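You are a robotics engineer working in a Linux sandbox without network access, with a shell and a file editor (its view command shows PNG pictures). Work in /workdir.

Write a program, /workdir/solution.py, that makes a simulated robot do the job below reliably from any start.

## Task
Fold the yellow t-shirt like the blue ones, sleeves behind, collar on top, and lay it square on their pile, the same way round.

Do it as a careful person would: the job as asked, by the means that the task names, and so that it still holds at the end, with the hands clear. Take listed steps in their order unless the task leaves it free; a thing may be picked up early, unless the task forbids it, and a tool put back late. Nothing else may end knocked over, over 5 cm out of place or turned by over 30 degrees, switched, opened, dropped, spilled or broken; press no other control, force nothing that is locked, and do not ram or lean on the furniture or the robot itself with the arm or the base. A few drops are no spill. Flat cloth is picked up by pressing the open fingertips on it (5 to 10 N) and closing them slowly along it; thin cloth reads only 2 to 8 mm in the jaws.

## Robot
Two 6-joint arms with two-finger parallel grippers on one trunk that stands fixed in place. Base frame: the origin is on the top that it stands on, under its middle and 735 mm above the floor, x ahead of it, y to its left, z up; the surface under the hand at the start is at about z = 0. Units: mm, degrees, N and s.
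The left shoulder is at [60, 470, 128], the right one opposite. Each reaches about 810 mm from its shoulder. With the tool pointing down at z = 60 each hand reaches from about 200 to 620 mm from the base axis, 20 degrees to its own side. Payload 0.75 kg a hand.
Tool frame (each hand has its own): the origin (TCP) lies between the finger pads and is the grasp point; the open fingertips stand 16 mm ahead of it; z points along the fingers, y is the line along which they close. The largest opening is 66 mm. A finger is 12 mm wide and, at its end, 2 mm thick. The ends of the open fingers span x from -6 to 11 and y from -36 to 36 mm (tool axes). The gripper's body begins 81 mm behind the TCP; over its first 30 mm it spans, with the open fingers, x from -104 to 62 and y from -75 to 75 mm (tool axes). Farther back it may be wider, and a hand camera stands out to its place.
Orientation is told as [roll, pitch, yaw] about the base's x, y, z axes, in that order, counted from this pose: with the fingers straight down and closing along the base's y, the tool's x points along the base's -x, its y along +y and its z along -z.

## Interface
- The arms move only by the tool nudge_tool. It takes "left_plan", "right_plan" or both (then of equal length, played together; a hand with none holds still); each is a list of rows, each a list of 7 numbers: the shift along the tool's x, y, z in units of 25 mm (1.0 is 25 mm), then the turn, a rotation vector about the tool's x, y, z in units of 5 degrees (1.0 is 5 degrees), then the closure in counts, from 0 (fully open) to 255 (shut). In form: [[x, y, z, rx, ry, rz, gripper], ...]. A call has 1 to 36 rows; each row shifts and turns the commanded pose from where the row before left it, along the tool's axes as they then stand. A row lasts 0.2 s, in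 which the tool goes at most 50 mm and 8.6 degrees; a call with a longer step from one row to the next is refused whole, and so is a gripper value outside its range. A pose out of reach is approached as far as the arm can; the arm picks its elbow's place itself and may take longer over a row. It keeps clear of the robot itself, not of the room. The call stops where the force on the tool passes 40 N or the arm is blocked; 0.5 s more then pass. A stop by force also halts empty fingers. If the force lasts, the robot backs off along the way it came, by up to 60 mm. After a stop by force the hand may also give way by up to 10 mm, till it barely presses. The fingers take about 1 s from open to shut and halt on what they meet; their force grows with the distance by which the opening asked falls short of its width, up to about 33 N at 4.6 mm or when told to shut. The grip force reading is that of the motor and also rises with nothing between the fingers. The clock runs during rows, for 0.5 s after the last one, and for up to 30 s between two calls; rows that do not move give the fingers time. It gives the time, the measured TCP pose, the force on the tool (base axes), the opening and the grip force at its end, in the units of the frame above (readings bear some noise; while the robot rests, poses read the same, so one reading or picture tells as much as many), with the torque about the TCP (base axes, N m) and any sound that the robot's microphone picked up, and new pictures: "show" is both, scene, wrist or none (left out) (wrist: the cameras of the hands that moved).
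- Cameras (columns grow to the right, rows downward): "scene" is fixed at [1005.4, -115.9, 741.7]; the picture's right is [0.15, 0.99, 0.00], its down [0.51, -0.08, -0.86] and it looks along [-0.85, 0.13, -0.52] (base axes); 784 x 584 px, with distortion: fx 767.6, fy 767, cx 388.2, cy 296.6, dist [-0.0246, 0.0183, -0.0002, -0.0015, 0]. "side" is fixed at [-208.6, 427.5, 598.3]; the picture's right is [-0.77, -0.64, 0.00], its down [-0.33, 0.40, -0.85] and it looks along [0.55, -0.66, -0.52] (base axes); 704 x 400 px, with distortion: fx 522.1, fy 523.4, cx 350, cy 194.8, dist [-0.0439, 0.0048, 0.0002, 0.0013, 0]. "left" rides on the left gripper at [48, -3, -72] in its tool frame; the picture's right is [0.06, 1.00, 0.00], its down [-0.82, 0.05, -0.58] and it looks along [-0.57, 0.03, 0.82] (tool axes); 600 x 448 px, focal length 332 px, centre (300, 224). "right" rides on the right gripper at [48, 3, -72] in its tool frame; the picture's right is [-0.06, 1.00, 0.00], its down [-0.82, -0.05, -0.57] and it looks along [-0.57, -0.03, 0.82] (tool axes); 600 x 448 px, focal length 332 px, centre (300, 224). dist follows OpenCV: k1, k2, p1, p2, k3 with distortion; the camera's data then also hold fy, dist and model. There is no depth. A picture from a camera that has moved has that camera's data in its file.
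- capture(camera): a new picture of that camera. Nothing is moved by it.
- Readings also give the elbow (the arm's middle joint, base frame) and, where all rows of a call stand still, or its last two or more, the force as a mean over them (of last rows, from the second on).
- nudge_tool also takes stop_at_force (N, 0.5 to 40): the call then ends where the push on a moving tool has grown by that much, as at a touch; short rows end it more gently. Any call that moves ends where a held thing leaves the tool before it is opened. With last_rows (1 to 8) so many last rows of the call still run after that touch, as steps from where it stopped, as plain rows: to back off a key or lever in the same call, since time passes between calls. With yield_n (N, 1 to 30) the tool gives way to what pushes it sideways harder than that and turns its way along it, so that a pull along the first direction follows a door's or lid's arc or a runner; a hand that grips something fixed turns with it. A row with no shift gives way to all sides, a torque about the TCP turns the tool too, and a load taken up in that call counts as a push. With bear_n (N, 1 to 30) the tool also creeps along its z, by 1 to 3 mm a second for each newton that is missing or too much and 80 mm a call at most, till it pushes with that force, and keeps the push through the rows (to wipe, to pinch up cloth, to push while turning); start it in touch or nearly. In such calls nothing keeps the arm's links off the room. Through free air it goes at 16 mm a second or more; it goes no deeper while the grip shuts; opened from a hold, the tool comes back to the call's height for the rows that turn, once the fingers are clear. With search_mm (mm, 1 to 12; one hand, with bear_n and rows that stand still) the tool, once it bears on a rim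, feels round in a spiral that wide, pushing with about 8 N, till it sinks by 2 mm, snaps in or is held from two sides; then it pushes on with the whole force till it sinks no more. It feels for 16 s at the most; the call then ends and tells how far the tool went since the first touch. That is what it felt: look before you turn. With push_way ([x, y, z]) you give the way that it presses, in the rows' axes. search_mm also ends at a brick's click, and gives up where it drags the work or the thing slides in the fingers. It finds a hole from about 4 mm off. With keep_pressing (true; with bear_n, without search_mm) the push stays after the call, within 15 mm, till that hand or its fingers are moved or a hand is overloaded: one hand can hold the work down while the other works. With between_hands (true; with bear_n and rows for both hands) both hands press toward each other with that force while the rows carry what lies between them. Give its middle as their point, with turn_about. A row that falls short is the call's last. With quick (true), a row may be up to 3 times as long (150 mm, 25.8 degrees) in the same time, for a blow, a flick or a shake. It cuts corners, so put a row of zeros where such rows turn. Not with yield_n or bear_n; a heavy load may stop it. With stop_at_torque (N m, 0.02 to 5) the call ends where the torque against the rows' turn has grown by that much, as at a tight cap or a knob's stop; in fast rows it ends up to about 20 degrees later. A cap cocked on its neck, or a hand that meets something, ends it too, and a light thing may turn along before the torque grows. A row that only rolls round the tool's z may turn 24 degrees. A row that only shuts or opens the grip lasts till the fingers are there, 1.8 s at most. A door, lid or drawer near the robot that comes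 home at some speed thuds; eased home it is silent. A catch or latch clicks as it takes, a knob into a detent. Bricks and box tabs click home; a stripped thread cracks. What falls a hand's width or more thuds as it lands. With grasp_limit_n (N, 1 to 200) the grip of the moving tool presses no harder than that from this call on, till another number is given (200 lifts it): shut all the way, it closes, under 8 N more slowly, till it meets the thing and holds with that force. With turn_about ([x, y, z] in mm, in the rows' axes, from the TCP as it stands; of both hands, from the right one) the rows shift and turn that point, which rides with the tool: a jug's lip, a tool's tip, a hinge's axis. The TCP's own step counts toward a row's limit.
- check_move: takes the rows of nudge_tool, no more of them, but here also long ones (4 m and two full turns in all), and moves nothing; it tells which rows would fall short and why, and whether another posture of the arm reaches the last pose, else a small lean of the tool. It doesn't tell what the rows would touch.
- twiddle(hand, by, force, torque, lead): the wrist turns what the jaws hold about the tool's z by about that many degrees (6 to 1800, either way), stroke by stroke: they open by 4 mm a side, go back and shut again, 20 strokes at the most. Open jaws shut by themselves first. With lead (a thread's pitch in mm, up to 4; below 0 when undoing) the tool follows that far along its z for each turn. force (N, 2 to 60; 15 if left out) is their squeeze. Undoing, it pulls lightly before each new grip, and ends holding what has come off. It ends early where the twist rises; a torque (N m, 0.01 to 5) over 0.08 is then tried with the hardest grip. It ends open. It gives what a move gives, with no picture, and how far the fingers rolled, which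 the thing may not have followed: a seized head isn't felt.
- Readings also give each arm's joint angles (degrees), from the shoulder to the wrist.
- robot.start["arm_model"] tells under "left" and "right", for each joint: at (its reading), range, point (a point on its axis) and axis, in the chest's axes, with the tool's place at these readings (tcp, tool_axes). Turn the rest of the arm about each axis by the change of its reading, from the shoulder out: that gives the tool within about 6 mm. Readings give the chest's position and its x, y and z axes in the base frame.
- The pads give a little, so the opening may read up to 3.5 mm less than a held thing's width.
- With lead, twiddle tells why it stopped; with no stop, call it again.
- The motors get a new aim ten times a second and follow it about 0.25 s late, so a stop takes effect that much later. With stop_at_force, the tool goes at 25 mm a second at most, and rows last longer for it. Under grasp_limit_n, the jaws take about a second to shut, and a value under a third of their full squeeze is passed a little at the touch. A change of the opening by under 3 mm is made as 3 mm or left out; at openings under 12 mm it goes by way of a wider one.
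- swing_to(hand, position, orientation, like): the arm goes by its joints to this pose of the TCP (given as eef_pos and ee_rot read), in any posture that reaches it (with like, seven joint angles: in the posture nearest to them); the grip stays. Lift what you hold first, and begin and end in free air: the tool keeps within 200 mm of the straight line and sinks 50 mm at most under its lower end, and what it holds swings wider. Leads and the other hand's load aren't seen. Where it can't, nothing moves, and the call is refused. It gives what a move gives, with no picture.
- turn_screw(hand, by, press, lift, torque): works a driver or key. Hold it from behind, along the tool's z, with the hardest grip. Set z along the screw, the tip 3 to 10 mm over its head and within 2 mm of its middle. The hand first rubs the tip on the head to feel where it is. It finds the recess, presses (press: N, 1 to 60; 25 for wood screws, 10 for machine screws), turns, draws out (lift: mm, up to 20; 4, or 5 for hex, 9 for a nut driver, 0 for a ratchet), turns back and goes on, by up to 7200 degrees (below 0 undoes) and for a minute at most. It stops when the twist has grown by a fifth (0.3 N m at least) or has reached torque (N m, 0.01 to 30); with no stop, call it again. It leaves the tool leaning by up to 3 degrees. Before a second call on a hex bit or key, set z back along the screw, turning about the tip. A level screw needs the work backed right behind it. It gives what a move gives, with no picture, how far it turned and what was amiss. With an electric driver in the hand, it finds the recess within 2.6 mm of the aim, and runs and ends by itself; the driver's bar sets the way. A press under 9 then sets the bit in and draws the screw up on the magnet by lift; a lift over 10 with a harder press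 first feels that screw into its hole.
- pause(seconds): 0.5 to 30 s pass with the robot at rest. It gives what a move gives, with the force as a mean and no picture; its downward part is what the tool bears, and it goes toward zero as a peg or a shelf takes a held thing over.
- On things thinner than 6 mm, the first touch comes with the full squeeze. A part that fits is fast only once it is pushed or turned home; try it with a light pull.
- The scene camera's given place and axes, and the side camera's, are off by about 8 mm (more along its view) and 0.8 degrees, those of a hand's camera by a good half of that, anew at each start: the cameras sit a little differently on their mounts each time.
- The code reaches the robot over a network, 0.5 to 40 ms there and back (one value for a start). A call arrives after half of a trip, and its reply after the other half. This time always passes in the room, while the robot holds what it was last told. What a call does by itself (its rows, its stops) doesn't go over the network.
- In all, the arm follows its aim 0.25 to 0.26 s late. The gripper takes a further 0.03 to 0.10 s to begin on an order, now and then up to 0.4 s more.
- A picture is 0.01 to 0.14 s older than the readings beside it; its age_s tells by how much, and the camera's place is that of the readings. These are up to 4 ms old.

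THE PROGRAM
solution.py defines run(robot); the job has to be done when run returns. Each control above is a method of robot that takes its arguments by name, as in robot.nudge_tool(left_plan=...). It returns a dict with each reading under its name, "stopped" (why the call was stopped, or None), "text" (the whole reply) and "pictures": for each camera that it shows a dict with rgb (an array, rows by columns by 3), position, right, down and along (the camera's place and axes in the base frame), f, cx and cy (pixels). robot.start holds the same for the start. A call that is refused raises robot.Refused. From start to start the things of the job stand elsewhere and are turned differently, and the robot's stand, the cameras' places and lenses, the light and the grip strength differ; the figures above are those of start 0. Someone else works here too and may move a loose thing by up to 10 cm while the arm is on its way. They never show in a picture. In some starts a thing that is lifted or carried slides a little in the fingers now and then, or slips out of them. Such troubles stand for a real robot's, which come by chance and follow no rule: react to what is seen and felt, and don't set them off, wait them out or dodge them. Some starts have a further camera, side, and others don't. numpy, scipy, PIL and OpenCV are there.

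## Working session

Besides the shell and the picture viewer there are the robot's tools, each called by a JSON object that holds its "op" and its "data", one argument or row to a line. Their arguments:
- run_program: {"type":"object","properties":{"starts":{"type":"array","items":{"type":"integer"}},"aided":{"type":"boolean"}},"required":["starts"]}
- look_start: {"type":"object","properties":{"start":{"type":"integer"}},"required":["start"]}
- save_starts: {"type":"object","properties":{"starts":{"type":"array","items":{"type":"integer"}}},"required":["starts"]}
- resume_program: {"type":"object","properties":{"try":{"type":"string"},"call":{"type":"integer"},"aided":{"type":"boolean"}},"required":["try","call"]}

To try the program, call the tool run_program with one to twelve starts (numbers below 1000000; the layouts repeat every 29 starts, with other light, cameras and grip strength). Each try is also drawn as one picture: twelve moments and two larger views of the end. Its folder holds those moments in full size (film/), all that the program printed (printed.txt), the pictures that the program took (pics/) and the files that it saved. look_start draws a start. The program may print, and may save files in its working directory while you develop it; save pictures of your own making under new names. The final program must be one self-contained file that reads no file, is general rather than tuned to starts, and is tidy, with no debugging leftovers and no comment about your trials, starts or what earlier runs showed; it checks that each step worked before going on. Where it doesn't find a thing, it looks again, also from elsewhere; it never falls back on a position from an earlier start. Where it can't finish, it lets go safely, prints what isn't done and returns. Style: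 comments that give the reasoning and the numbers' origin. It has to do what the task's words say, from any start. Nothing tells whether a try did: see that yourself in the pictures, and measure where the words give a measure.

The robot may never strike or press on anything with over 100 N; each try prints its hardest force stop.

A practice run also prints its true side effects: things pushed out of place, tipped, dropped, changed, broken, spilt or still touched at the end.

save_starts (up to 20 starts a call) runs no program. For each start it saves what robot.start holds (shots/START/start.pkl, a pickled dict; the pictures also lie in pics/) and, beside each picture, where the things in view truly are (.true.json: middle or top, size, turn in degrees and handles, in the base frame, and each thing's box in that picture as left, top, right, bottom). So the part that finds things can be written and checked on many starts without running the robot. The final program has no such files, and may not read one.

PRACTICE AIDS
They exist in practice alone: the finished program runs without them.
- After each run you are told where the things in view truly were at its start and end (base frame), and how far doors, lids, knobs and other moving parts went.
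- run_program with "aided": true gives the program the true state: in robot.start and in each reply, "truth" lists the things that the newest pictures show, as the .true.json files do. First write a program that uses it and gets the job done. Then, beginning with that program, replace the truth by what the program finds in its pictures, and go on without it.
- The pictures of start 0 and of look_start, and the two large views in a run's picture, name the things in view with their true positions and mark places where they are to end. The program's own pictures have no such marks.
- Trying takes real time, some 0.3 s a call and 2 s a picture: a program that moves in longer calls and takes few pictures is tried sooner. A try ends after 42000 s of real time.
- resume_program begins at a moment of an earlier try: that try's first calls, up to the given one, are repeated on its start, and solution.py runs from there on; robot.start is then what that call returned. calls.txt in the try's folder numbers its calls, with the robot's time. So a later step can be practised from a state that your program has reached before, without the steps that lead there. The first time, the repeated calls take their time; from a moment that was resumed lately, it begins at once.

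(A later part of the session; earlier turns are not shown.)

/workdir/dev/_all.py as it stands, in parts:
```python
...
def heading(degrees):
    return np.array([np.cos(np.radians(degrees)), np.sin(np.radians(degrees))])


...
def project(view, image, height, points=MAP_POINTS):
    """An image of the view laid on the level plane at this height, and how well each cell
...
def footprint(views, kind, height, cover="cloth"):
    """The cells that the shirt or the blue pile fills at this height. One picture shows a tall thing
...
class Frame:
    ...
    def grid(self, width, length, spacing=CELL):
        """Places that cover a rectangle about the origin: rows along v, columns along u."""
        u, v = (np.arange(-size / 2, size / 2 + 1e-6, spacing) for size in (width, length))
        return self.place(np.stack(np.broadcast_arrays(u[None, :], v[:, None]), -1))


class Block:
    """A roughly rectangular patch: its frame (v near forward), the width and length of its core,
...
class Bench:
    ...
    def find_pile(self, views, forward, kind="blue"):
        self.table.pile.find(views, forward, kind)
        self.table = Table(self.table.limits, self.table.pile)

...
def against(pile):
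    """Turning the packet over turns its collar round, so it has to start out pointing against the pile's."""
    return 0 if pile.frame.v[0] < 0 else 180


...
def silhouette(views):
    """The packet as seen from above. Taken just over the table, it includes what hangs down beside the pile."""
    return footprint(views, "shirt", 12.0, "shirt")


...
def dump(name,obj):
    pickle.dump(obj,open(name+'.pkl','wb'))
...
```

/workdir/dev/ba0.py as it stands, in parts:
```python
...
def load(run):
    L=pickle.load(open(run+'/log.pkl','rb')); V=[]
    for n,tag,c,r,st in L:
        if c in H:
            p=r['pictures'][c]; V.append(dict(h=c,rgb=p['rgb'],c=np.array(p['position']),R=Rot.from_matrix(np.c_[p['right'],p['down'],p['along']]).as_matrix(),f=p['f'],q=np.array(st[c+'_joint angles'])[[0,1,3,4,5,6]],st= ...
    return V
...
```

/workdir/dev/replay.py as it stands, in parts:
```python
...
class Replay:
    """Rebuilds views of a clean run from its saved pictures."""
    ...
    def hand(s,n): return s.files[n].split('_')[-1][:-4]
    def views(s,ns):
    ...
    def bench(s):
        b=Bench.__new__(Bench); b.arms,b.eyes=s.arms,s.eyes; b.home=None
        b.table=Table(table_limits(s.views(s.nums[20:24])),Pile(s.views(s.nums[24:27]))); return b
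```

View /workdir/view/a.jpg

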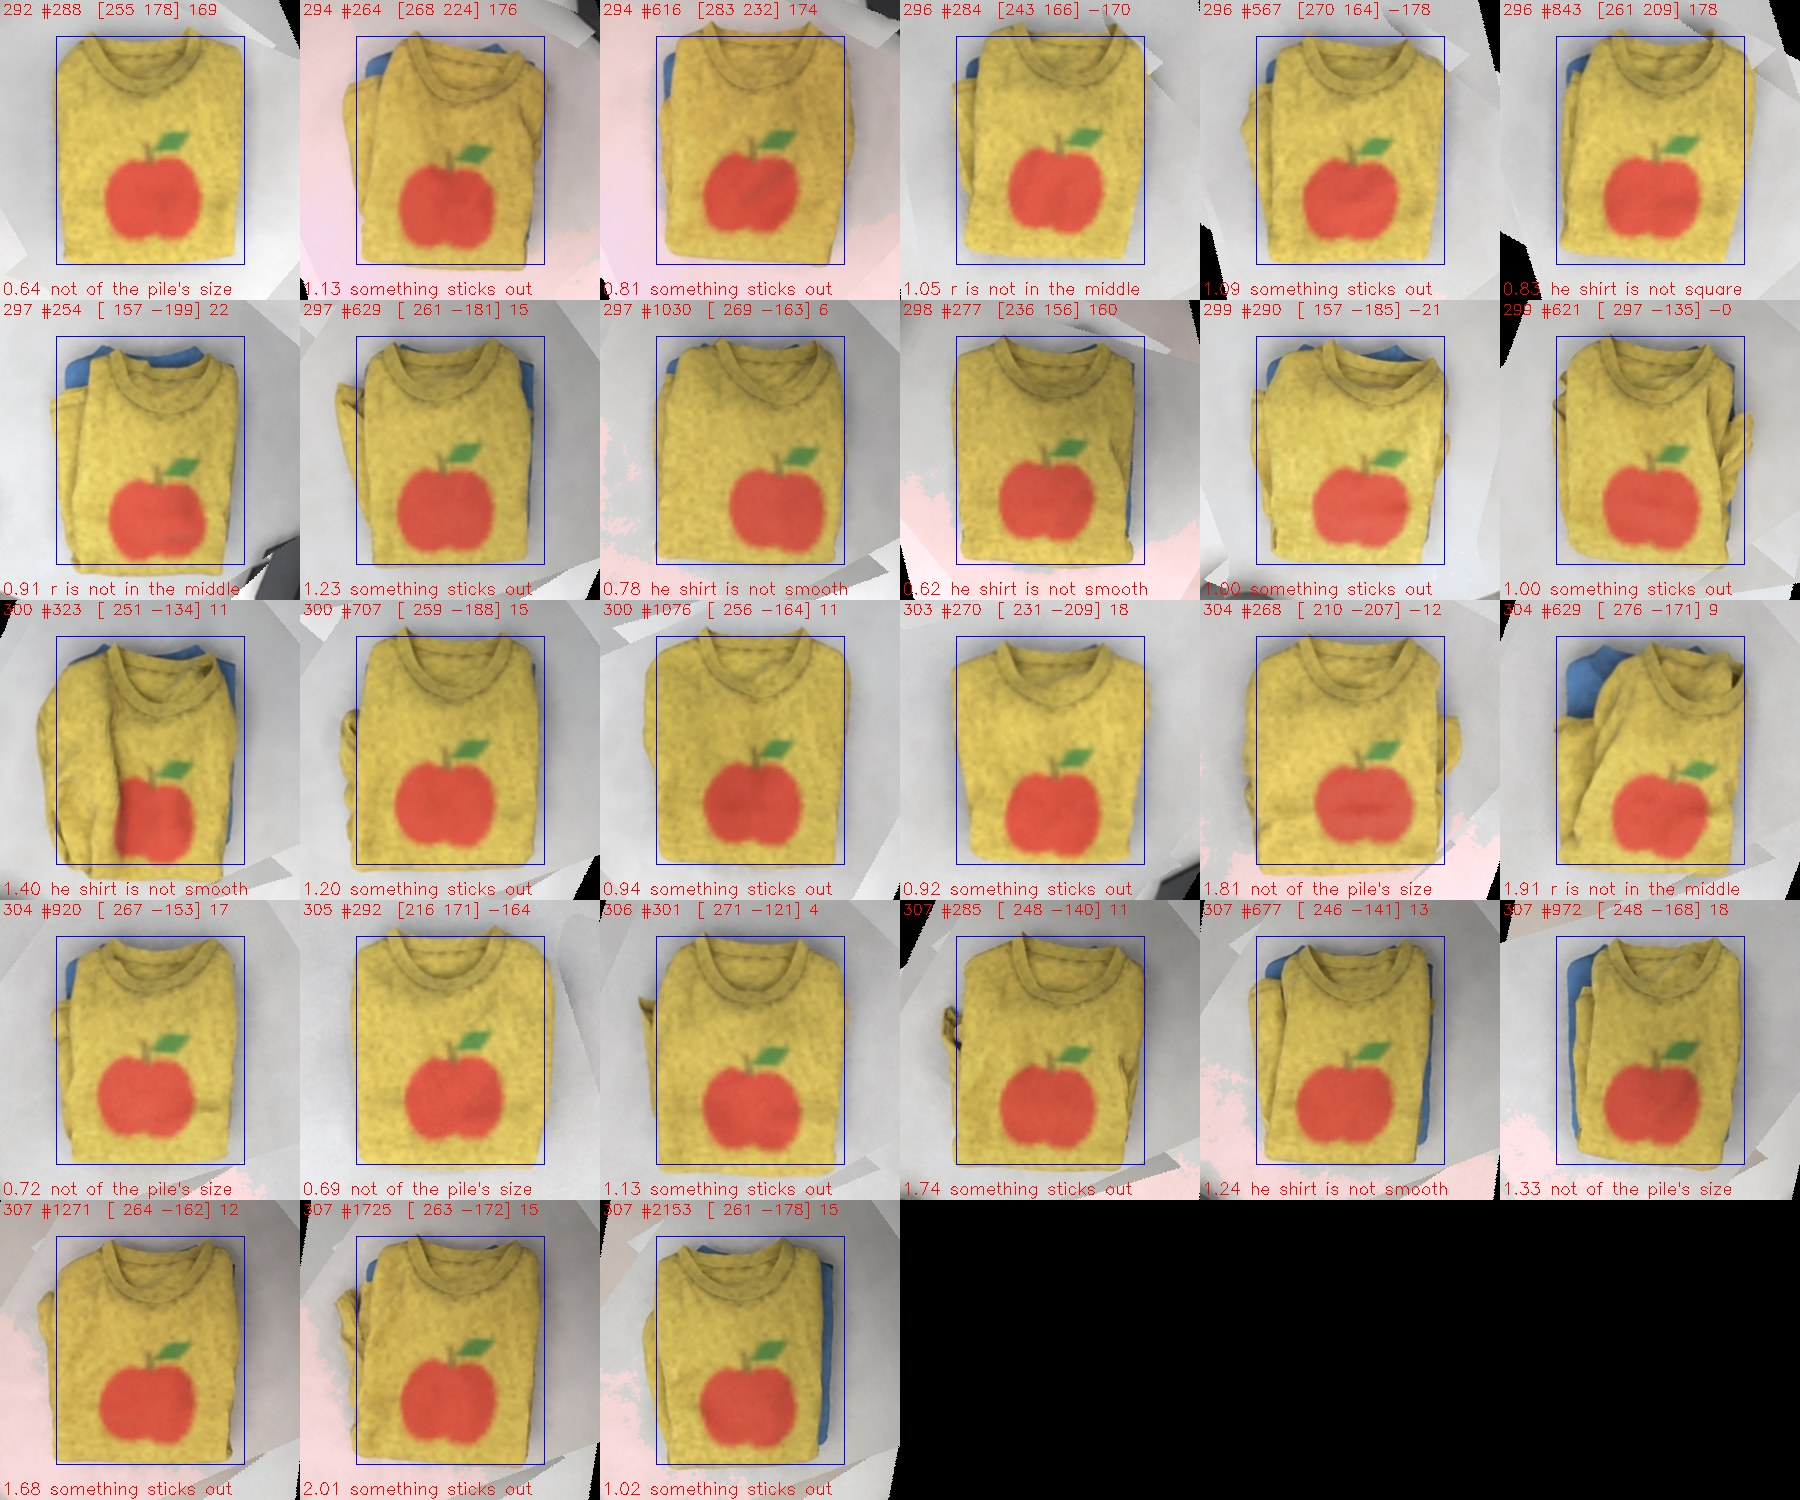

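```bash
cd /workdir; ls -lt dev | head -30; cat dev/asym.py; cat dev/mk.sh; cat dev/harness.py; ls runs | sed 's/_start.*//' | uniq -c | tr '\n' ' '
```

```text
total 58768
-rw-r--r-- 1 agent agent      513 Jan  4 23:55 hsheet.py
-rw-r--r-- 1 agent agent   101274 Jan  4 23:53 _all.py
-rw-r--r-- 1 agent agent     1642 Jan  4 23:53 hist.py
-rw-r--r-- 1 agent agent      656 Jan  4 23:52 t299.py
-rw-r--r-- 1 agent agent     2036 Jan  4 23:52 replay.py
-rw-r--r-- 1 agent agent      481 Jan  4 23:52 end33.py
-rw-r--r-- 1 agent agent      648 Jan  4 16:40 tclean.py
-rw-r--r-- 1 agent agent      249 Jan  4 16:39 x.py
-rw-r--r-- 1 agent agent     1564 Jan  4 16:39 x032.py
-rw-r--r-- 1 agent agent     1641 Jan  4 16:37 drag.py
-rw-r--r-- 1 agent agent    39650 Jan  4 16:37 asym.pkl
-rw-r--r-- 1 agent agent     1750 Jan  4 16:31 stages.py
-rw-r--r-- 1 agent agent      479 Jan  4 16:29 pat.py
-rw-r--r-- 1 agent agent      326 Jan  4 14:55 x031.py
-rw-r--r-- 1 agent agent     3706 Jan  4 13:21 nominal.py
-rw-r--r-- 1 agent agent     3667 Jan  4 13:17 hov.py
-rw-r--r-- 1 agent agent     1088 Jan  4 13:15 tri2.py
-rw-r--r-- 1 agent agent     1888 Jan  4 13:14 asym.py
-rw-r--r-- 1 agent agent     1566 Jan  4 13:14 tri.py
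-rw-r--r-- 1 agent agent     1387 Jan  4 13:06 sil.py
-rw-r--r-- 1 agent agent     1727 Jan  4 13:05 load.py
-rw-r--r-- 1 agent agent     1015 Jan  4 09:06 hemt.py
-rw-r--r-- 1 agent agent 57958655 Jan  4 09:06 hem.pkl
-rw-r--r-- 1 agent agent     1355 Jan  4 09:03 hemr.py
-rw-r--r-- 1 agent agent      922 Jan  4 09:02 hemds.py
-rw-r--r-- 1 agent agent      939 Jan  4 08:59 laid2.py
-rw-r--r-- 1 agent agent     1220 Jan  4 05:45 reg4.py
-rw-r--r-- 1 agent agent     1430 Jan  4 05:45 reg3.py
-rw-r--r-- 1 agent agent     2554 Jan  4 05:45 reg2.py
import sys; sys.path.insert(0,'/workdir/dev')
from tri import *
def edges(P,v): q=P[np.abs(P[:,1]-v)<3,0]; return np.array([q.min(),q.max()]) if len(q) else np.array([np.nan]*2)
R=[]
for run in sys.argv[1:]:
  for a in attempts(run):
    m=footprint(vload(a['strip']),'shirt',4.); b=Block(m,a['fwd']); P=b.frame.local(MAP_POINTS[m]); p=pile_of(a['d'],a['laid'])
    grips,_=edge_grips(b.lower_corners(),b.frame.origin,24); g=b.frame.local([x for x,_ in grips])
    out=np.abs(g[:,0]); goals=np.clip(crease(p,0)-20,out+2,out+20)*[-1,1]
    m2=footprint(vload(a['packet']),'shirt',12.); k=Block(m2,a['fwd']); c=b.frame.local(k.lower_corners()); fold=bearing(c[1]-c[0]); K=b.frame.local(MAP_POINTS[m2])
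    s=silhouette(vload(f"{a['d']}/v_laid{a['laid']}.pkl")); S=p.frame.local(MAP_POINTS[s])*[-1,1]; v0=S[:,1].min()
    t=re.search(r"TRUTH in pile frame (\{.*?\})",a['post']); t=eval(t[1]) if t else None
    if not t: continue
    C=np.array(t['corners'])[:,:2]*[-1,1]; low=C[np.argsort(C[:,1])[:2]]; low=low[np.argsort(low[:,0])]; F=Frame(low.mean(0),across(low[1]-low[0])); neck=-t['neck'][0][0]-low[:,0].mean()
    hem=np.array(t['own_corners'])[:2,:2]*[-1,1]-low.mean(0); hem=hem[np.argsort(hem[:,0])]
    u0=edges(S,v0+25).mean(); mid=np.array([edges(S,v0+v) for v in range(110,170,4)]); mid=np.array([mid[:,0].min(),mid[:,1].max()])-u0; sh=edges(S,S[:,1].max()-32)-u0
    r=dict(name=run[1:]+'/'+a['name'],B=int(against(p)==180),g=g,shift=goals-g[:,0],fold=fold,neck=neck,hem=hem,mid=mid,sh=sh,u0=u0,strip=np.array([edges(P,v) for v in(-190,-100,0,100,165)]),pk=np.array([edges(K,v) for v in(40,100,160)])); R.append(r)
    print(r['name'].ljust(9),r['B'],'g',np.int32(g[:,0]),'dv',int(g[1,1]-g[0,1]),'sh',np.int32(r['shift']),'fold %4.1f'%fold,'| neck',int(neck),'hem',np.int32(hem[:,0]),'mid',np.int32(mid),'sh',np.int32(sh),'u0',int(u0))
pickle.dump(R,open('dev/asym.pkl','wb'))
#!/bin/bash
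cd /workdir; cat src/[a-y]_*.py dev/harness.py "$@" > solution.py; python3 -m py_compile solution.py && date
# ---- development harness
import os, pickle, time, re, sys
T0=time.time()
START=int(re.search(r'start(\d+)',os.getcwd()).group(1)) if re.search(r'start(\d+)',os.getcwd()) else -1
def log(*a):
    with open('log.txt','a') as f: print(*a,file=f)
np.set_printoptions(precision=1,suppress=True,linewidth=200)
class Spy:
    def __init__(s,robot): s.r=robot; s.start=robot.start; s.Refused=robot.Refused; s.n=0; s.truth=robot.start.get('truth'); s.t=0
    def __getattr__(s,name):
        def f(**kw):
            t=time.time(); r=getattr(s.r,name)(**kw); s.n+=1
            if r.get('truth'): s.truth=r['truth']
            if name!='capture':
                hs=[h for h in HANDS if h+'_plan' in kw]
                odd=[x[:150] for x in r['text'].split('\n') if not re.match(r'(stops so far|t:|left_|right_|chest|(left|right) joints allow)',x)]
                log(f"  c{s.n} t={r['t']} (+{r['t']-s.t:.1f} sim, {time.time()-t:.0f} real)",len(kw.get(hs[0]+'_plan')) if hs else name,{k:v for k,v in kw.items() if 'plan' not in k} or '',*[f"{h[0]}:{np.round(r[h+'_eef_pos']).astype(int).tolist()} F{np.round(r[h+'_ft_force']).astype(int).tolist()} w{r[h+'_width']}" for h in hs],odd or '')
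                s.t=r['t']
            return r
        return f
def shirt_truth(robot):
    return ([t for t in robot.truth or [] if 'yellow' in t['name']] or [None])[0]
def save_top(name,colour):
    cv2.imwrite(name+'.jpg',np.clip(colour[::-1,::-1,::-1]*215,0,255).astype(np.uint8))
def snap(robot,tag,cams=('scene','side')):
    for c in cams:
        r=robot.capture(camera=c); cv2.imwrite(f's{robot.n:03d}_{tag}_{c}.jpg',np.asarray(r['pictures'][c]['rgb'])[...,::-1])
    t=shirt_truth(robot)
    log(tag,'call',robot.n,{k:t[k] for k in ('own_corners','neck','lies_open','top_z')} if t else '')
def dump(name,obj):
    pickle.dump(obj,open(name+'.pkl','wb'))
def vdump(name,views): dump(name,[{k:x for k,x in v.__dict__.items() if k not in('colour','printed','shirt','blue','cloth')} for v in views])
def vload(name):
    out=[]
    for d in pickle.load(open(name,'rb')):
        v=View.__new__(View); v.__dict__.update(d); mark_colours(v); out.append(v)
    return out
def setup(robot,fresh=False):
    robot=Spy(robot); arms=Arms(robot); eyes=Eyes(arms); f=f'/workdir/cal/{START}.pkl'
    if os.path.exists(f) and not fresh:
        arms.zero_error,arms.mount_error,eyes.fingers=pickle.load(open(f,'rb'))
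        arms.closure={h:0 if arms.width(h)>20 else 255 for h in HANDS}
    else:
        t=time.process_time(); views=eyes.calibrate(); log('calib',len(views),time.process_time()-t,arms.zero_error,arms.mount_error)
        os.makedirs('/workdir/cal',exist_ok=True); pickle.dump((arms.zero_error,arms.mount_error,eyes.fingers),open(f,'wb')); vdump('calviews',views)
    return robot,arms,eyes
import traceback
def instrument(robot):
    look,plan,unlike,pinch,let_go=Bench.look,Bench.plan,Bench.unlike,Bench.pinch,Bench.let_go; n=[0]; G=globals()
    def look2(s,height=4.0,views=None):
        views=views or s.eyes.survey(); n[0]+=1; stage=sys._getframe(1).f_code.co_name
        if stage=='until_done': stage=sys._getframe(2).f_code.co_name
        vdump(f'v_{n[0]:02d}_{stage}',views); look(s,height,views); b=Block(s.mask); t=shirt_truth(robot)
        log('LOOK',n[0],stage,'call',robot.n,'area',round(area(s.mask)/100),'print',round(area(s.printed)/100),'block',round(b.width),round(b.length),b.reach.round(),round(b.fill,2),t and [np.int32(t['corners']).tolist(),np.int32(t['neck']).tolist(),t['top_z']])
    def pinch2(s,p,*a,**k):
        log('PLAN',round(p.cost),{h:w[0,:2].round() for h,w in p.stops.items()})
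        try: pinch(s,p,*a,**k)
        finally: log('PINCH',*[f"{h[0]} w{s.arms.width(h)} tip{tips(s.arms)[h].round()} tilt{np.degrees(np.arcsin(s.arms.pose(h)[1][2,:2])).round()} el{s.arms.joints(h)[2]:.0f}" for h in p.paths])
    def unlike2(s,h,xy): r=unlike(s,h,xy); log('UNLIKE',round(r,2)); return r
    def let_go2(s): log('TROUBLE',repr(sys.exc_info()[1]),[f.name for f in traceback.extract_tb(sys.exc_info()[2])]); let_go(s)
    Bench.look,Bench.unlike,Bench.pinch,Bench.let_go=look2,unlike2,pinch2,let_go2
    def wrap(name,show):
        f=G[name]
        def g(*a,**k): t=time.process_time(); r=f(*a,**k); log(name.upper(),show(r),f'({time.process_time()-t:.1f}s)'); return r
        G[name]=g
    fr=lambda f:f'{f.origin.round()} {bearing(f.v):.0f}'
    wrap('fit_flat',lambda r:f'{fr(r[0])} {r[1]:.1f}'); wrap('pull_taut',round); wrap('hang_and_lay',fr); wrap('fetch',str); wrap('loose_ends',lambda r:np.round(r).tolist())
    wrap('pushing_plan',lambda r:f'{list(r[0].paths)} cost {r[0].cost:.0f} to {fr(r[1])}'); wrap('turning_plan',lambda r:round(r.cost))
    fp=Bench.find_pile
    def fp2(s,views,*a):
        fp(s,views,*a)
        if len(views)==3: log('FOUND',fr(s.table.pile.frame),'TRUE',blue(robot))
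    Bench.find_pile=fp2
def cached_bench(robot):
    robot,arms,eyes=setup(robot); instrument(robot); b=Bench(robot); b.arms,b.eyes=arms,eyes
    views=eyes.survey(); close=eyes.inspect(Pile(views).frame.origin); vdump('v_pile',close); b.table=Table(table_limits(views),Pile(close)); p=b.table.pile
    log('PILE',p.frame.origin.round(),round(bearing(p.frame.v)),p.width,p.length,p.height,b.table.limits.tolist()); return robot,b
def blue(robot):
    return [(np.int32(t['centre']).tolist(),round(near_bearing(t['yaw']+90,0))) for t in robot.truth or [] if 'blue' in t['name']]
def true_result(robot):
    t=shirt_truth(robot); b=[x for x in robot.truth or [] if 'blue' in x['name']]
    if not t or not b: return
    b=max(b,key=lambda x:x['centre'][2]); F=Frame(b['centre'][:2],heading(b['yaw']+90))
    log('TRUTH in pile frame',{k:np.int32(np.c_[F.local(np.reshape(t[k],(-1,3))[:,:2]),np.reshape(t[k],(-1,3))[:,2]]).tolist() for k in('corners','own_corners','neck','centre') if k in t},{k:t[k] for k in t if k in('size','top_z','lies_open','yaw')})
      1 003       1 004       1 005       4 006      12 007       6 008       6 009      12 010      12 011       1 012       1 013       1 014       1 015       1 016       1 017       1 018      12 019       8 020       2 021      12 022      12 023      12 024      12 025      12 026      12 027      12 028      12 031      12 032      12 033 
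```

```bash
cd /workdir; for r in 026 027 028 029 030 031 032; do d=$(ls -d runs/${r}_* | head -1); echo "== $d $(stat -c %y $d/printed.txt | cut -c1-16)"; grep -n "goals = np.clip\|goals =.*crease\|skew\|SKEW" $d/solution.py | head; tail -5 $d/solution.py | cut -c1-260; done
```

```text
== runs/026_start100 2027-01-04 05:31
1403:        goals = np.clip(crease(pile, 0) - 20, out + 2, out + 20) * [-1, 1]
    if sys._getframe(1).f_code.co_name=='tuck_in':
        h,=s.paths; log('TUCK',h,round(s.cost),tips(arms)[h].round(),tip_of(h,s.paths[h][s.done]).round())
        if s.done==s.marks[5] and SNAP: snap(arms.robot,'tuck',('scene',h))
Plan.settle=settle2
SNAP=True
== runs/027_start116 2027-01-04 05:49
1403:        goals = np.clip(crease(pile, 0) - 20, out + 2, out + 20) * [-1, 1]
def settle2(s,arms,*a):
    _se(s,arms,*a)
    if sys._getframe(1).f_code.co_name=='act' and 'tmp' not in os.getcwd():
        log('HANG',tips(arms)); snap(arms.robot,'hang',[c for c in('scene','side') if c in arms.robot.start['pictures']])
Plan.settle=settle2
== runs/028_start145 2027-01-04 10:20
1429:        goals = np.clip(crease(pile, 0) - 20, out + 2, out + 20) * [-1, 1]
_ft,_wb,_fh=feel_top,worst_bulge,find_hem
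def feel_top(b):
    _ft(b); log('FELT',b.table.pile.top,2)
def worst_bulge(*a): r=_wb(*a); log('BULGE',np.round(r)); return r
def find_hem(*a): r=_fh(*a); log('HEM',round(min(r[1],999),1)); return r
==  
==  
== runs/031_start1026 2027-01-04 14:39
1430:        goals = np.clip(crease(pile, 0) - 20, out + 2, out + 20) * [-1, 1]
def worst_bulge(*a): r=_wb(*a); log('BULGE',np.round(r)); return r
def find_hem(*a): r=_fh(*a); log('HEM',round(min(r[1],999),1)); return r
ALLOWANCES=(.85,)
INSET=28 if START%2 else 38
def bring_back(b): b.home=None
== runs/032_start194 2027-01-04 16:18
1447:        goals = np.clip(crease(pile, 0) - 20, out + 2, out + 20) * [-1, 1]
        if START%3==0: pat(bench,45,45,12); pat(bench,65,65,12)
        elif START%3==1: pat(bench,45,70,15)
        else: pat(bench,45,90,22)
    except Trouble: bench.let_go()
    travel(bench.arms,{h:REST_POSE for h in HANDS}); snap(robot,'after',('scene',))ls: cannot access 'runs/029_*': No such file or directory
stat: cannot statx '/printed.txt': No such file or directory
grep: /solution.py: No such file or directory
tail: cannot open '/solution.py' for reading: No such file or directory
ls: cannot access 'runs/030_*': No such file or directory
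stat: cannot statx '/printed.txt': No such file or directory
grep: /solution.py: No such file or directory
tail: cannot open '/solution.py' for reading: No such file or directory
```

```bash
cd /workdir; cat dev/tri.py; python3 - <<'E'
import pickle,numpy as np
R=pickle.load(open('dev/asym.pkl','rb')); np.set_printoptions(precision=1,suppress=True,linewidth=200)
print(len(R))
for run in sorted({r['name'].split('/')[0] for r in R}):
  for B in (0,1):
    S=[r for r in R if r['name'].startswith(run) and r['B']==B]
    if S: print(run,'B',B,len(S),'hem',np.median([r['hem'][:,0] for r in S],0),'mid',np.nanmedian([r['mid'] for r in S],0),'sh',np.nanmedian([r['sh'] for r in S],0),'neck %.1f'%np.median([r['neck'] for r in S]),'u0 %.1f'%np.nanmedian([r['u0'] for r in S]),'g',np.median([r['g'][:,0] for r in S],0),'shift',np.median([r['shift'] for r in S],0),'fold %.1f'%np.median([r['fold'] for r in S]))
E
```

```text
import sys; sys.path.insert(0,'/workdir/dev')
from sil import *
def attempts(run):
    for d in sorted(glob.glob(f'runs/{run}_*'),key=lambda d:int(d.split('start')[1])):
        L=open(d+'/log.txt').read(); parts=L.split('\nFELT')
        for n in range(1,len(parts)):
            pre=parts[n-1]; m=re.search(r'MEASURE laid(\d+)',parts[n])
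            if not m: continue
            last=lambda st:re.findall(rf'LOOK (\d+) {st}',pre)
            hs=last('fold_in_half'); fwd=heading(float(re.findall(r'FIT_FLAT \[.*?\] (-?\d+)',pre)[-1]))
            g=lambda k:glob.glob(f'{d}/v_{int(k):02d}_*')[0]
            yield dict(d=d,name=f"{d.split('start')[1]}.{n}",flat=g(last('open_out')[-1]),strip=g(int(hs[-1])-1),packet=g(hs[-1]),laid=m[1],fwd=fwd,pre=pre,post=parts[n])
if __name__=='__main__':
    ims=[]
    for a in attempts(sys.argv[3]):
        if len(sys.argv)>4 and a['name'] not in sys.argv[4:]: continue
        vs=vload(a['strip']); b=Block(footprint(vs,'shirt',4.),a['fwd']); s=render(vs[:1]+vs[:1]+vs[1:],b.frame,8.,480)[:,120:360]
        vs=vload(a['packet']); b=Block(footprint(vs,'shirt',12.),a['fwd']); k=render(vs[:1]+vs[:1]+vs[1:],b.frame,16.,240)
        p=pile_of(a['d'],a['laid']); l=cv2.resize(render(vload(f"{a['d']}/v_laid{a['laid']}.pkl"),p.frame,62.,280),(240,240))[:,::-1]
        im=np.hstack([s,np.vstack([k,l])]); f=re.search(r'FAULTS.*?size([\d.]+).*?out([\d.]+)',a['post']); cv2.putText(im,f"{a['name']} {f and max(float(f[1]),float(f[2]))}",(2,20),0,.7,(0,0,255),2); ims.append(im)
    sheet(ims,int(sys.argv[1]),int(sys.argv[2]))
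71
26 B 0 7 hem [-37.5  54.5] mid [-94.8  92. ] sh [-86.3  79.7] neck -4.5 u0 4.7 g [-51.6  48.9] shift [-7.1  9.9] fold 0.8
26 B 1 5 hem [-76.5  78.5] mid [-111.8  101.8] sh [-99.4  83.5] neck 11.5 u0 -1.3 g [-52.8  49.7] shift [-2.3  6.3] fold 1.9
27 B 0 6 hem [-73.5  54.8] mid [-103.4   98.3] sh [-100.3   91.8] neck -3.8 u0 2.8 g [-54.7  54.6] shift [-4.4  4.4] fold -0.2
27 B 1 8 hem [-56.2  52.5] mid [-105.2  101.2] sh [-100.3   82.8] neck -4.2 u0 3.2 g [-45.9  39. ] shift [-9.4 15.7] fold 1.1
28 B 0 12 hem [-74.2  72.8] mid [-106.7  101.4] sh [-104.7   88.3] neck -2.5 u0 4.5 g [-50.2  41.3] shift [-8.4 17.8] fold -0.8
28 B 1 9 hem [-66.   78.5] mid [-101.   107.9] sh [-89.6  85.8] neck -6.0 u0 1.0 g [-55.4  44.6] shift [-2.  10.6] fold -0.6
31 B 0 7 hem [-77.5  57. ] mid [-101.7  103.5] sh [-105.2   73.1] neck -7.5 u0 2.5 g [-50.6  47.1] shift [-8.4 12.3] fold 0.7
31 B 1 5 hem [-38.  86.] mid [-88.6 102.7] sh [-84.7  90.9] neck 4.5 u0 -2.6 g [-52.2  39.5] shift [-3.3 16.2] fold 0.3
32 B 0 7 hem [-34.5  82.5] mid [-95.2 103.5] sh [-89.6  72.8] neck -0.5 u0 2.8 g [-52.5  47.1] shift [-6.4 11.8] fold -0.2
32 B 1 5 hem [-53. 109.] mid [-91.8 115.2] sh [-83.2  92.8] neck 0.0 u0 1.1 g [-56.3  34.1] shift [-2. 20.] fold -1.0
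```

```bash
cd /workdir; cat > dev/st33.py <<'E'
from replay import *
from laid import render,sheet
from multiprocessing import Pool
# flat / one side / strip / packet / laid for every attempt of a clean run
def groups(r):
    N=r.nums; i=27; out=[]
    while i<len(N)-2:
        t=N[i:i+4]
        if len(t)==4 and [r.hand(n) for n in t]==['left','right']*2 and t[1]-t[0]==1 and t[3]-t[2]==1 and t[2]-t[1]<=3: out.append(('S',t)); i+=4; continue
        t=t[:3]
        if len({r.hand(n) for n in t})==1 and t[2]-t[0]<=7 and t[1]-t[0]>=2 and t[2]-t[1]>=2 and (t[2]+1 not in r.files) and (t[0]-1 not in r.files): out.append(('I',t)); i+=3; continue
        i+=1
    return out
def top(vs,fr,h,w,l):
    P=fr.grid(w,l,1.0)[::-1][:l,:w]; col=np.zeros(P.shape[:2]+(3,),np.float32); best=np.zeros(P.shape[:2])
    qs=[project(v,v.colour,h,P) for v in vs]; k=np.argmax([(q>0).mean()+.02*q.mean() for _,q in qs])
    for i,(laid,q) in enumerate(qs): q=q*(5 if i==k else 1); col[q>best]=laid[q>best]; best=np.maximum(best,q)
    return np.ascontiguousarray(np.clip(col[...,::-1]*215,0,255).astype(np.uint8))
def one(d):
    H=pickle.load(open(f'/tmp/hist{sys.argv[1]}.pkl','rb'))[d][1]; firsts=[(b[0],b[2]) for a,b in zip([None]+H,H) if a is None and b]
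    r=Replay(d); b=r.bench(); p=b.table.pile; G=groups(r); out=[]
    for n,im in firsts:
        S=[t for k,t in G if k=='S' and t[0]<n][::-1]; fwd=heading(against(p)); st={}
        for t in S[1:12]:
            vs=r.views(t); m=footprint(vs,'shirt',4.); k=Block(m,fwd)
            if k.length<300: st['packet']=vs
            elif 'strip' not in st: st['strip']=vs; fr=k.frame
            elif k.width<265: st.setdefault('one',vs)
            else: st['flat']=vs; break
        I=[t for k,t in G if k=='I' and t[0]<=n]; b.find_pile(r.views(I[-2]),p.frame.v)
        masks={k:footprint(v,'shirt',12. if k=='packet' else 4.) for k,v in st.items()}; masks['laid']=silhouette(r.views(I[-1]))
        out.append(dict(name=f'{d[-3:]}#{n}',fr=(fr.origin,fr.v),pile=(p.frame.origin,p.frame.v,p.width,p.length),masks=masks,laid=im,ims={k:top(v,fr,12. if k=='packet' else 6.,460 if k in('flat','one') else 240,480) for k,v in st.items()}))
    return out
if __name__=='__main__':
    ds=sorted(glob.glob(f'/workdir/runs/{sys.argv[1]}_start*'))
    with Pool(2) as P: res=sum(P.map(one,ds,1),[])
    pickle.dump(res,open(f'/tmp/st{sys.argv[1]}.pkl','wb'))
E
cd dev; time OMP_NUM_THREADS=1 python3 st33.py 033
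cat > sts.py <<'E'
import pickle,sys,cv2,numpy as np
R=pickle.load(open(f'/tmp/st{sys.argv[1]}.pkl','rb')); cols=[]
for r in R[int(sys.argv[2]):int(sys.argv[3])]:
    im=np.vstack([r['ims']['strip'],r['ims']['packet'][:280],r['laid'][20:280,::-1][:,30:270]]); cv2.putText(im,r['name'],(2,16),0,.6,(0,0,255),1)
    for y in range(0,760,12): im[y:y+3,120]=(255,0,0)
    cols.append(im)
cv2.imwrite('/workdir/view/a.jpg',np.hstack(cols),[1,90])
E
python3 sts.py 033 0 8
```

```text
real	1m12.405s
user	1m49.610s
sys	0m7.276s
```

View /workdir/view/a.jpg

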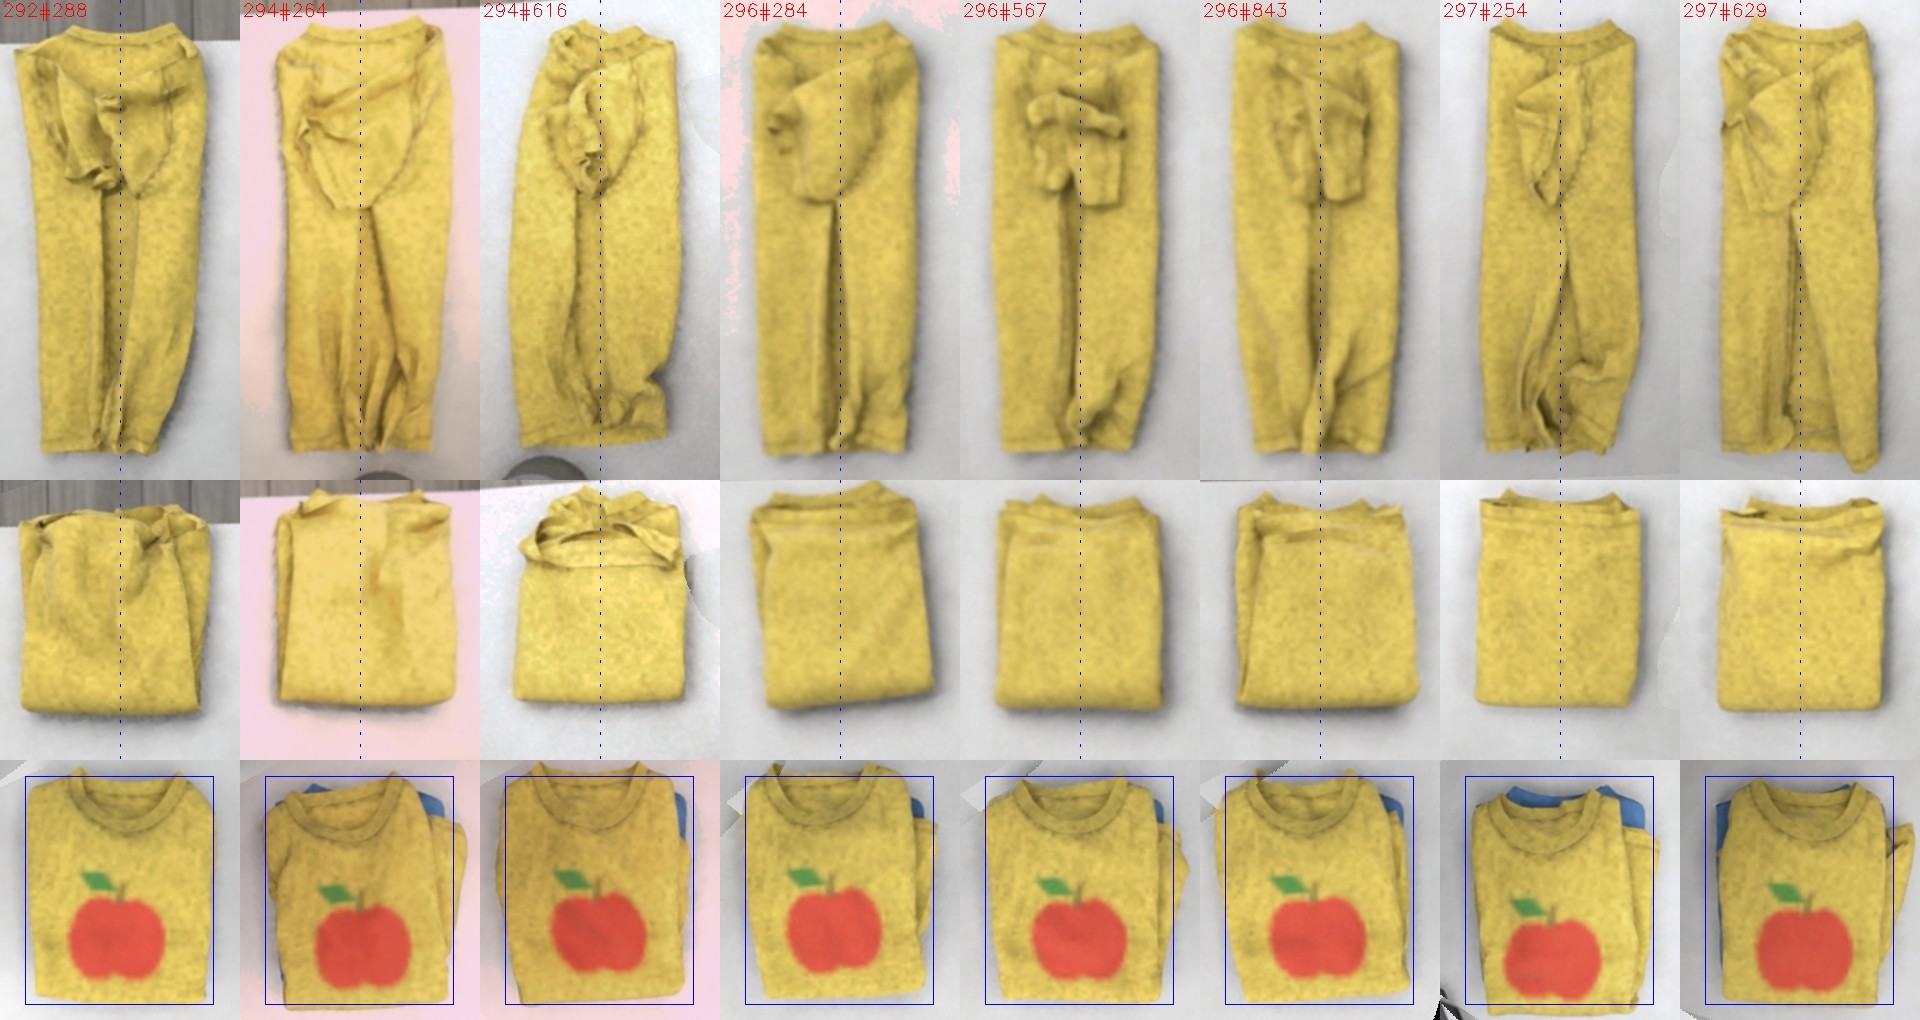

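```bash
cd /workdir/dev; python3 sts.py 033 8 17; cp ../view/a.jpg ../view/b.jpg; python3 sts.py 033 18 27; cat drag.py; cat stages.py; cat x032.py
```

```text
import glob,re,sys,numpy as np,pickle
A={x['name']:x for x in pickle.load(open('/workdir/dev/asym.pkl','rb'))}; rows=[]
for run in sys.argv[1:]:
  for d in sorted(glob.glob(f'runs/{run}_*')):
    parts=open(d+'/log.txt').read().split('\nFELT')
    for n in range(1,len(parts)):
        name=f"{run[1:]}/{d.split('start')[1]}.{n}"
        if name not in A: continue
        looks=re.split(r'\n(?=LOOK)',parts[n-1]); k=max(i for i,l in enumerate(looks) if 'open_out' in l[:20])
        S=[l for l in looks[k:] if 'open_out' in l[:20] or 'fold_side' in l[:20]]
        a=np.radians(float(re.search(r'FIT_FLAT \[.*?\] (-?\d+)',S[0])[1])); u=np.array([np.sin(a),-np.cos(a)])
        neck=[np.ravel(eval(l.split('\n')[0][l.index('[[['):])[1])[:2]@u for l in S]
        ends=[eval(re.findall(r'LOOSE_ENDS (\[.*\]) \(',l)[-1]) for l in S]
        dr={}
        for i,e in enumerate(ends[:-1]):
            if e and np.ndim(e)==3 and e[0][0][1]>200 and 'TROUBLE' not in S[i]: dr.setdefault(np.sign(e[0][0][0]),(e[0][0][0],e[0][1][0],e[0][0][1],neck[i+1]-neck[i]))
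        fl=re.findall(r'FAULTS \d+ \d+ (.*)',parts[n].split('\nPUSHING_PLAN')[0]); w=[max(float(re.sub('[a-z]','',x)) for x in f.split()) for f in fl]
        if len(dr)==2 and w: rows.append((name,A[name]['B'],*dr[-1],*dr[1],A[name]['neck'],np.abs(A[name]['hem'][:,0]).max(),w[0],w[-1]))
rows.sort(key=lambda r:r[5])
for r in rows: print(r[0].ljust(10),r[1],'|',*[f'{x:5.0f}' for x in r[2:6]],'|',*[f'{x:5.0f}' for x in r[6:10]],'| neck %4.0f hem %4.0f  %.2f %.2f'%r[10:])
M=np.array([r[1:] for r in rows],float); print(np.round(np.corrcoef(np.c_[M,np.abs(M[:,9])].T)[[4,8,-3,-2]],2))
import sys; sys.path.insert(0,'/workdir/dev')
from laid import *
# stages.py TILE COLS RUN/start... : flat and each side-fold look in the FIRST flat frame, with the fitted frame and pinches
def stages(d):
    L=open(d+'/log.txt').read().split('\nFELT')[0]; looks=re.split(r'\n(?=LOOK)',L)
    k=max(i for i,l in enumerate(looks) if 'open_out' in l[:20])
    for l in looks[k:]:
        if 'fold_in_half' in l[:24]: break
        n=int(l.split()[1]); m=re.search(r'FIT_FLAT \[\s*(-?[\d.]+)\s+(-?[\d.]+)\] (-?\d+) ([\d.]+)',l)
        yield glob.glob(f'{d}/v_{n:02d}_*')[0],Frame((float(m[1]),float(m[2])),heading(float(m[3]))),float(m[4]),[eval(x) for x in re.findall(r'LOOSE_ENDS (\[.*\]) \(',l)],re.findall(r'(?:PINCH|PLAN) .*',l)
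if __name__=='__main__':
  ims=[]
  for a in sys.argv[3:]:
    d='runs/%s_start%s'%tuple(a.split('/')); F0=None; row=[]
    for f,fr,miss,ends,pin in stages(d):
        F0=F0 or Frame(fr.place((0,215)),fr.v); vs=vload(f); im=render(vs[:1]+vs[:1]+vs[1:],F0,5.,500)
        px=lambda uv:np.int32(F0.local(fr.place(uv))*[1,-1]+250)
        for p in px(FLAT_OUTLINE): cv2.circle(im,tuple(p),1,(255,0,0),-1)
        for s in(-1,1): cv2.line(im,tuple(px((s*78,0))),tuple(px((s*86,395))),(0,128,0),1)
        for e in ends[-1] if ends else []:
            cv2.circle(im,tuple(px(e[0])),4,(0,0,255),-1); u,v=e[1]; cv2.circle(im,tuple(px((2*np.sign(u)*np.interp(v,[0,395],[78,86])-u,v))),4,(255,0,255),-1)
        cv2.putText(im,f'{a} {miss}',(2,20),0,.7,(0,0,255),2); row.append(im); print(a,fr.origin,round(bearing(fr.v)),miss,ends[-1:],[p[:130] for p in pin if 'PINCH' in p][:1] if ends and ends[-1] else '')
    ims+=(row+[row[0]*0]*4)[:4] if len(row)<5 else row[:2]+row[-2:]
  sheet(ims,int(sys.argv[1]),int(sys.argv[2]))
CAP=95
_ft,_wb,_fh,_st=feel_top,worst_bulge,find_hem,stack
def feel_top(b):
    _ft(b); log('FELT',b.table.pile.top,2)
def worst_bulge(*a): r=_wb(*a); log('BULGE',np.round(r)); return r
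def find_hem(*a): r=_fh(*a); log('HEM',round(min(r[1],999),1)); return r
ALLOWANCES=(.85,)
def bring_back(b): b.home=None
def pat(bench,u0,u1,z):
    pile,arms=bench.table.pile,bench.arms; closing=bearing(pile.frame.v); v=44-pile.length/2
    ways=[]
    for side in (-1,1):
        a,b=pile.frame.place([(side*u0,v),(side*u1,v)])
        ways.append([stop(a,pile.top+HOVER,closing,0,FIRM),stop(a,pile.top+50,closing,0,LEVEL),stop(a,pile.top+z,closing,0,LEVEL),stop(b,pile.top+z,closing,0,LEVEL),stop(b,pile.top+55,closing,0,LEVEL),stop(b,pile.top+HOVER,closing,0,FIRM)])
    plan=bench.plan(ways); log('PAT',u0,u1,z,round(plan.cost))
    bench.go_to_start(plan)
    plan.follow(arms,1,closure={h:closure_for(44) for h in plan.paths})
    plan.follow(arms,2,step=12.); plan.settle(arms); log('TIPS',{h:t.round() for h,t in tips(arms).items()})
    plan.follow(arms,3,step=6.); plan.follow(arms)
def stack(bench,forward):
    _st(bench,forward); pile=bench.table.pile; robot=bench.arms.robot
    try: faults(pile,bench.eyes.inspect(pile.frame))
    except Trouble: return
    snap(robot,'before',('scene',))
    try:
        if START%3==0: pat(bench,45,45,12); pat(bench,65,65,12)
        elif START%3==1: pat(bench,45,70,15)
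        else: pat(bench,45,90,22)
    except Trouble: bench.let_go()
    travel(bench.arms,{h:REST_POSE for h in HANDS}); snap(robot,'after',('scene',))
```

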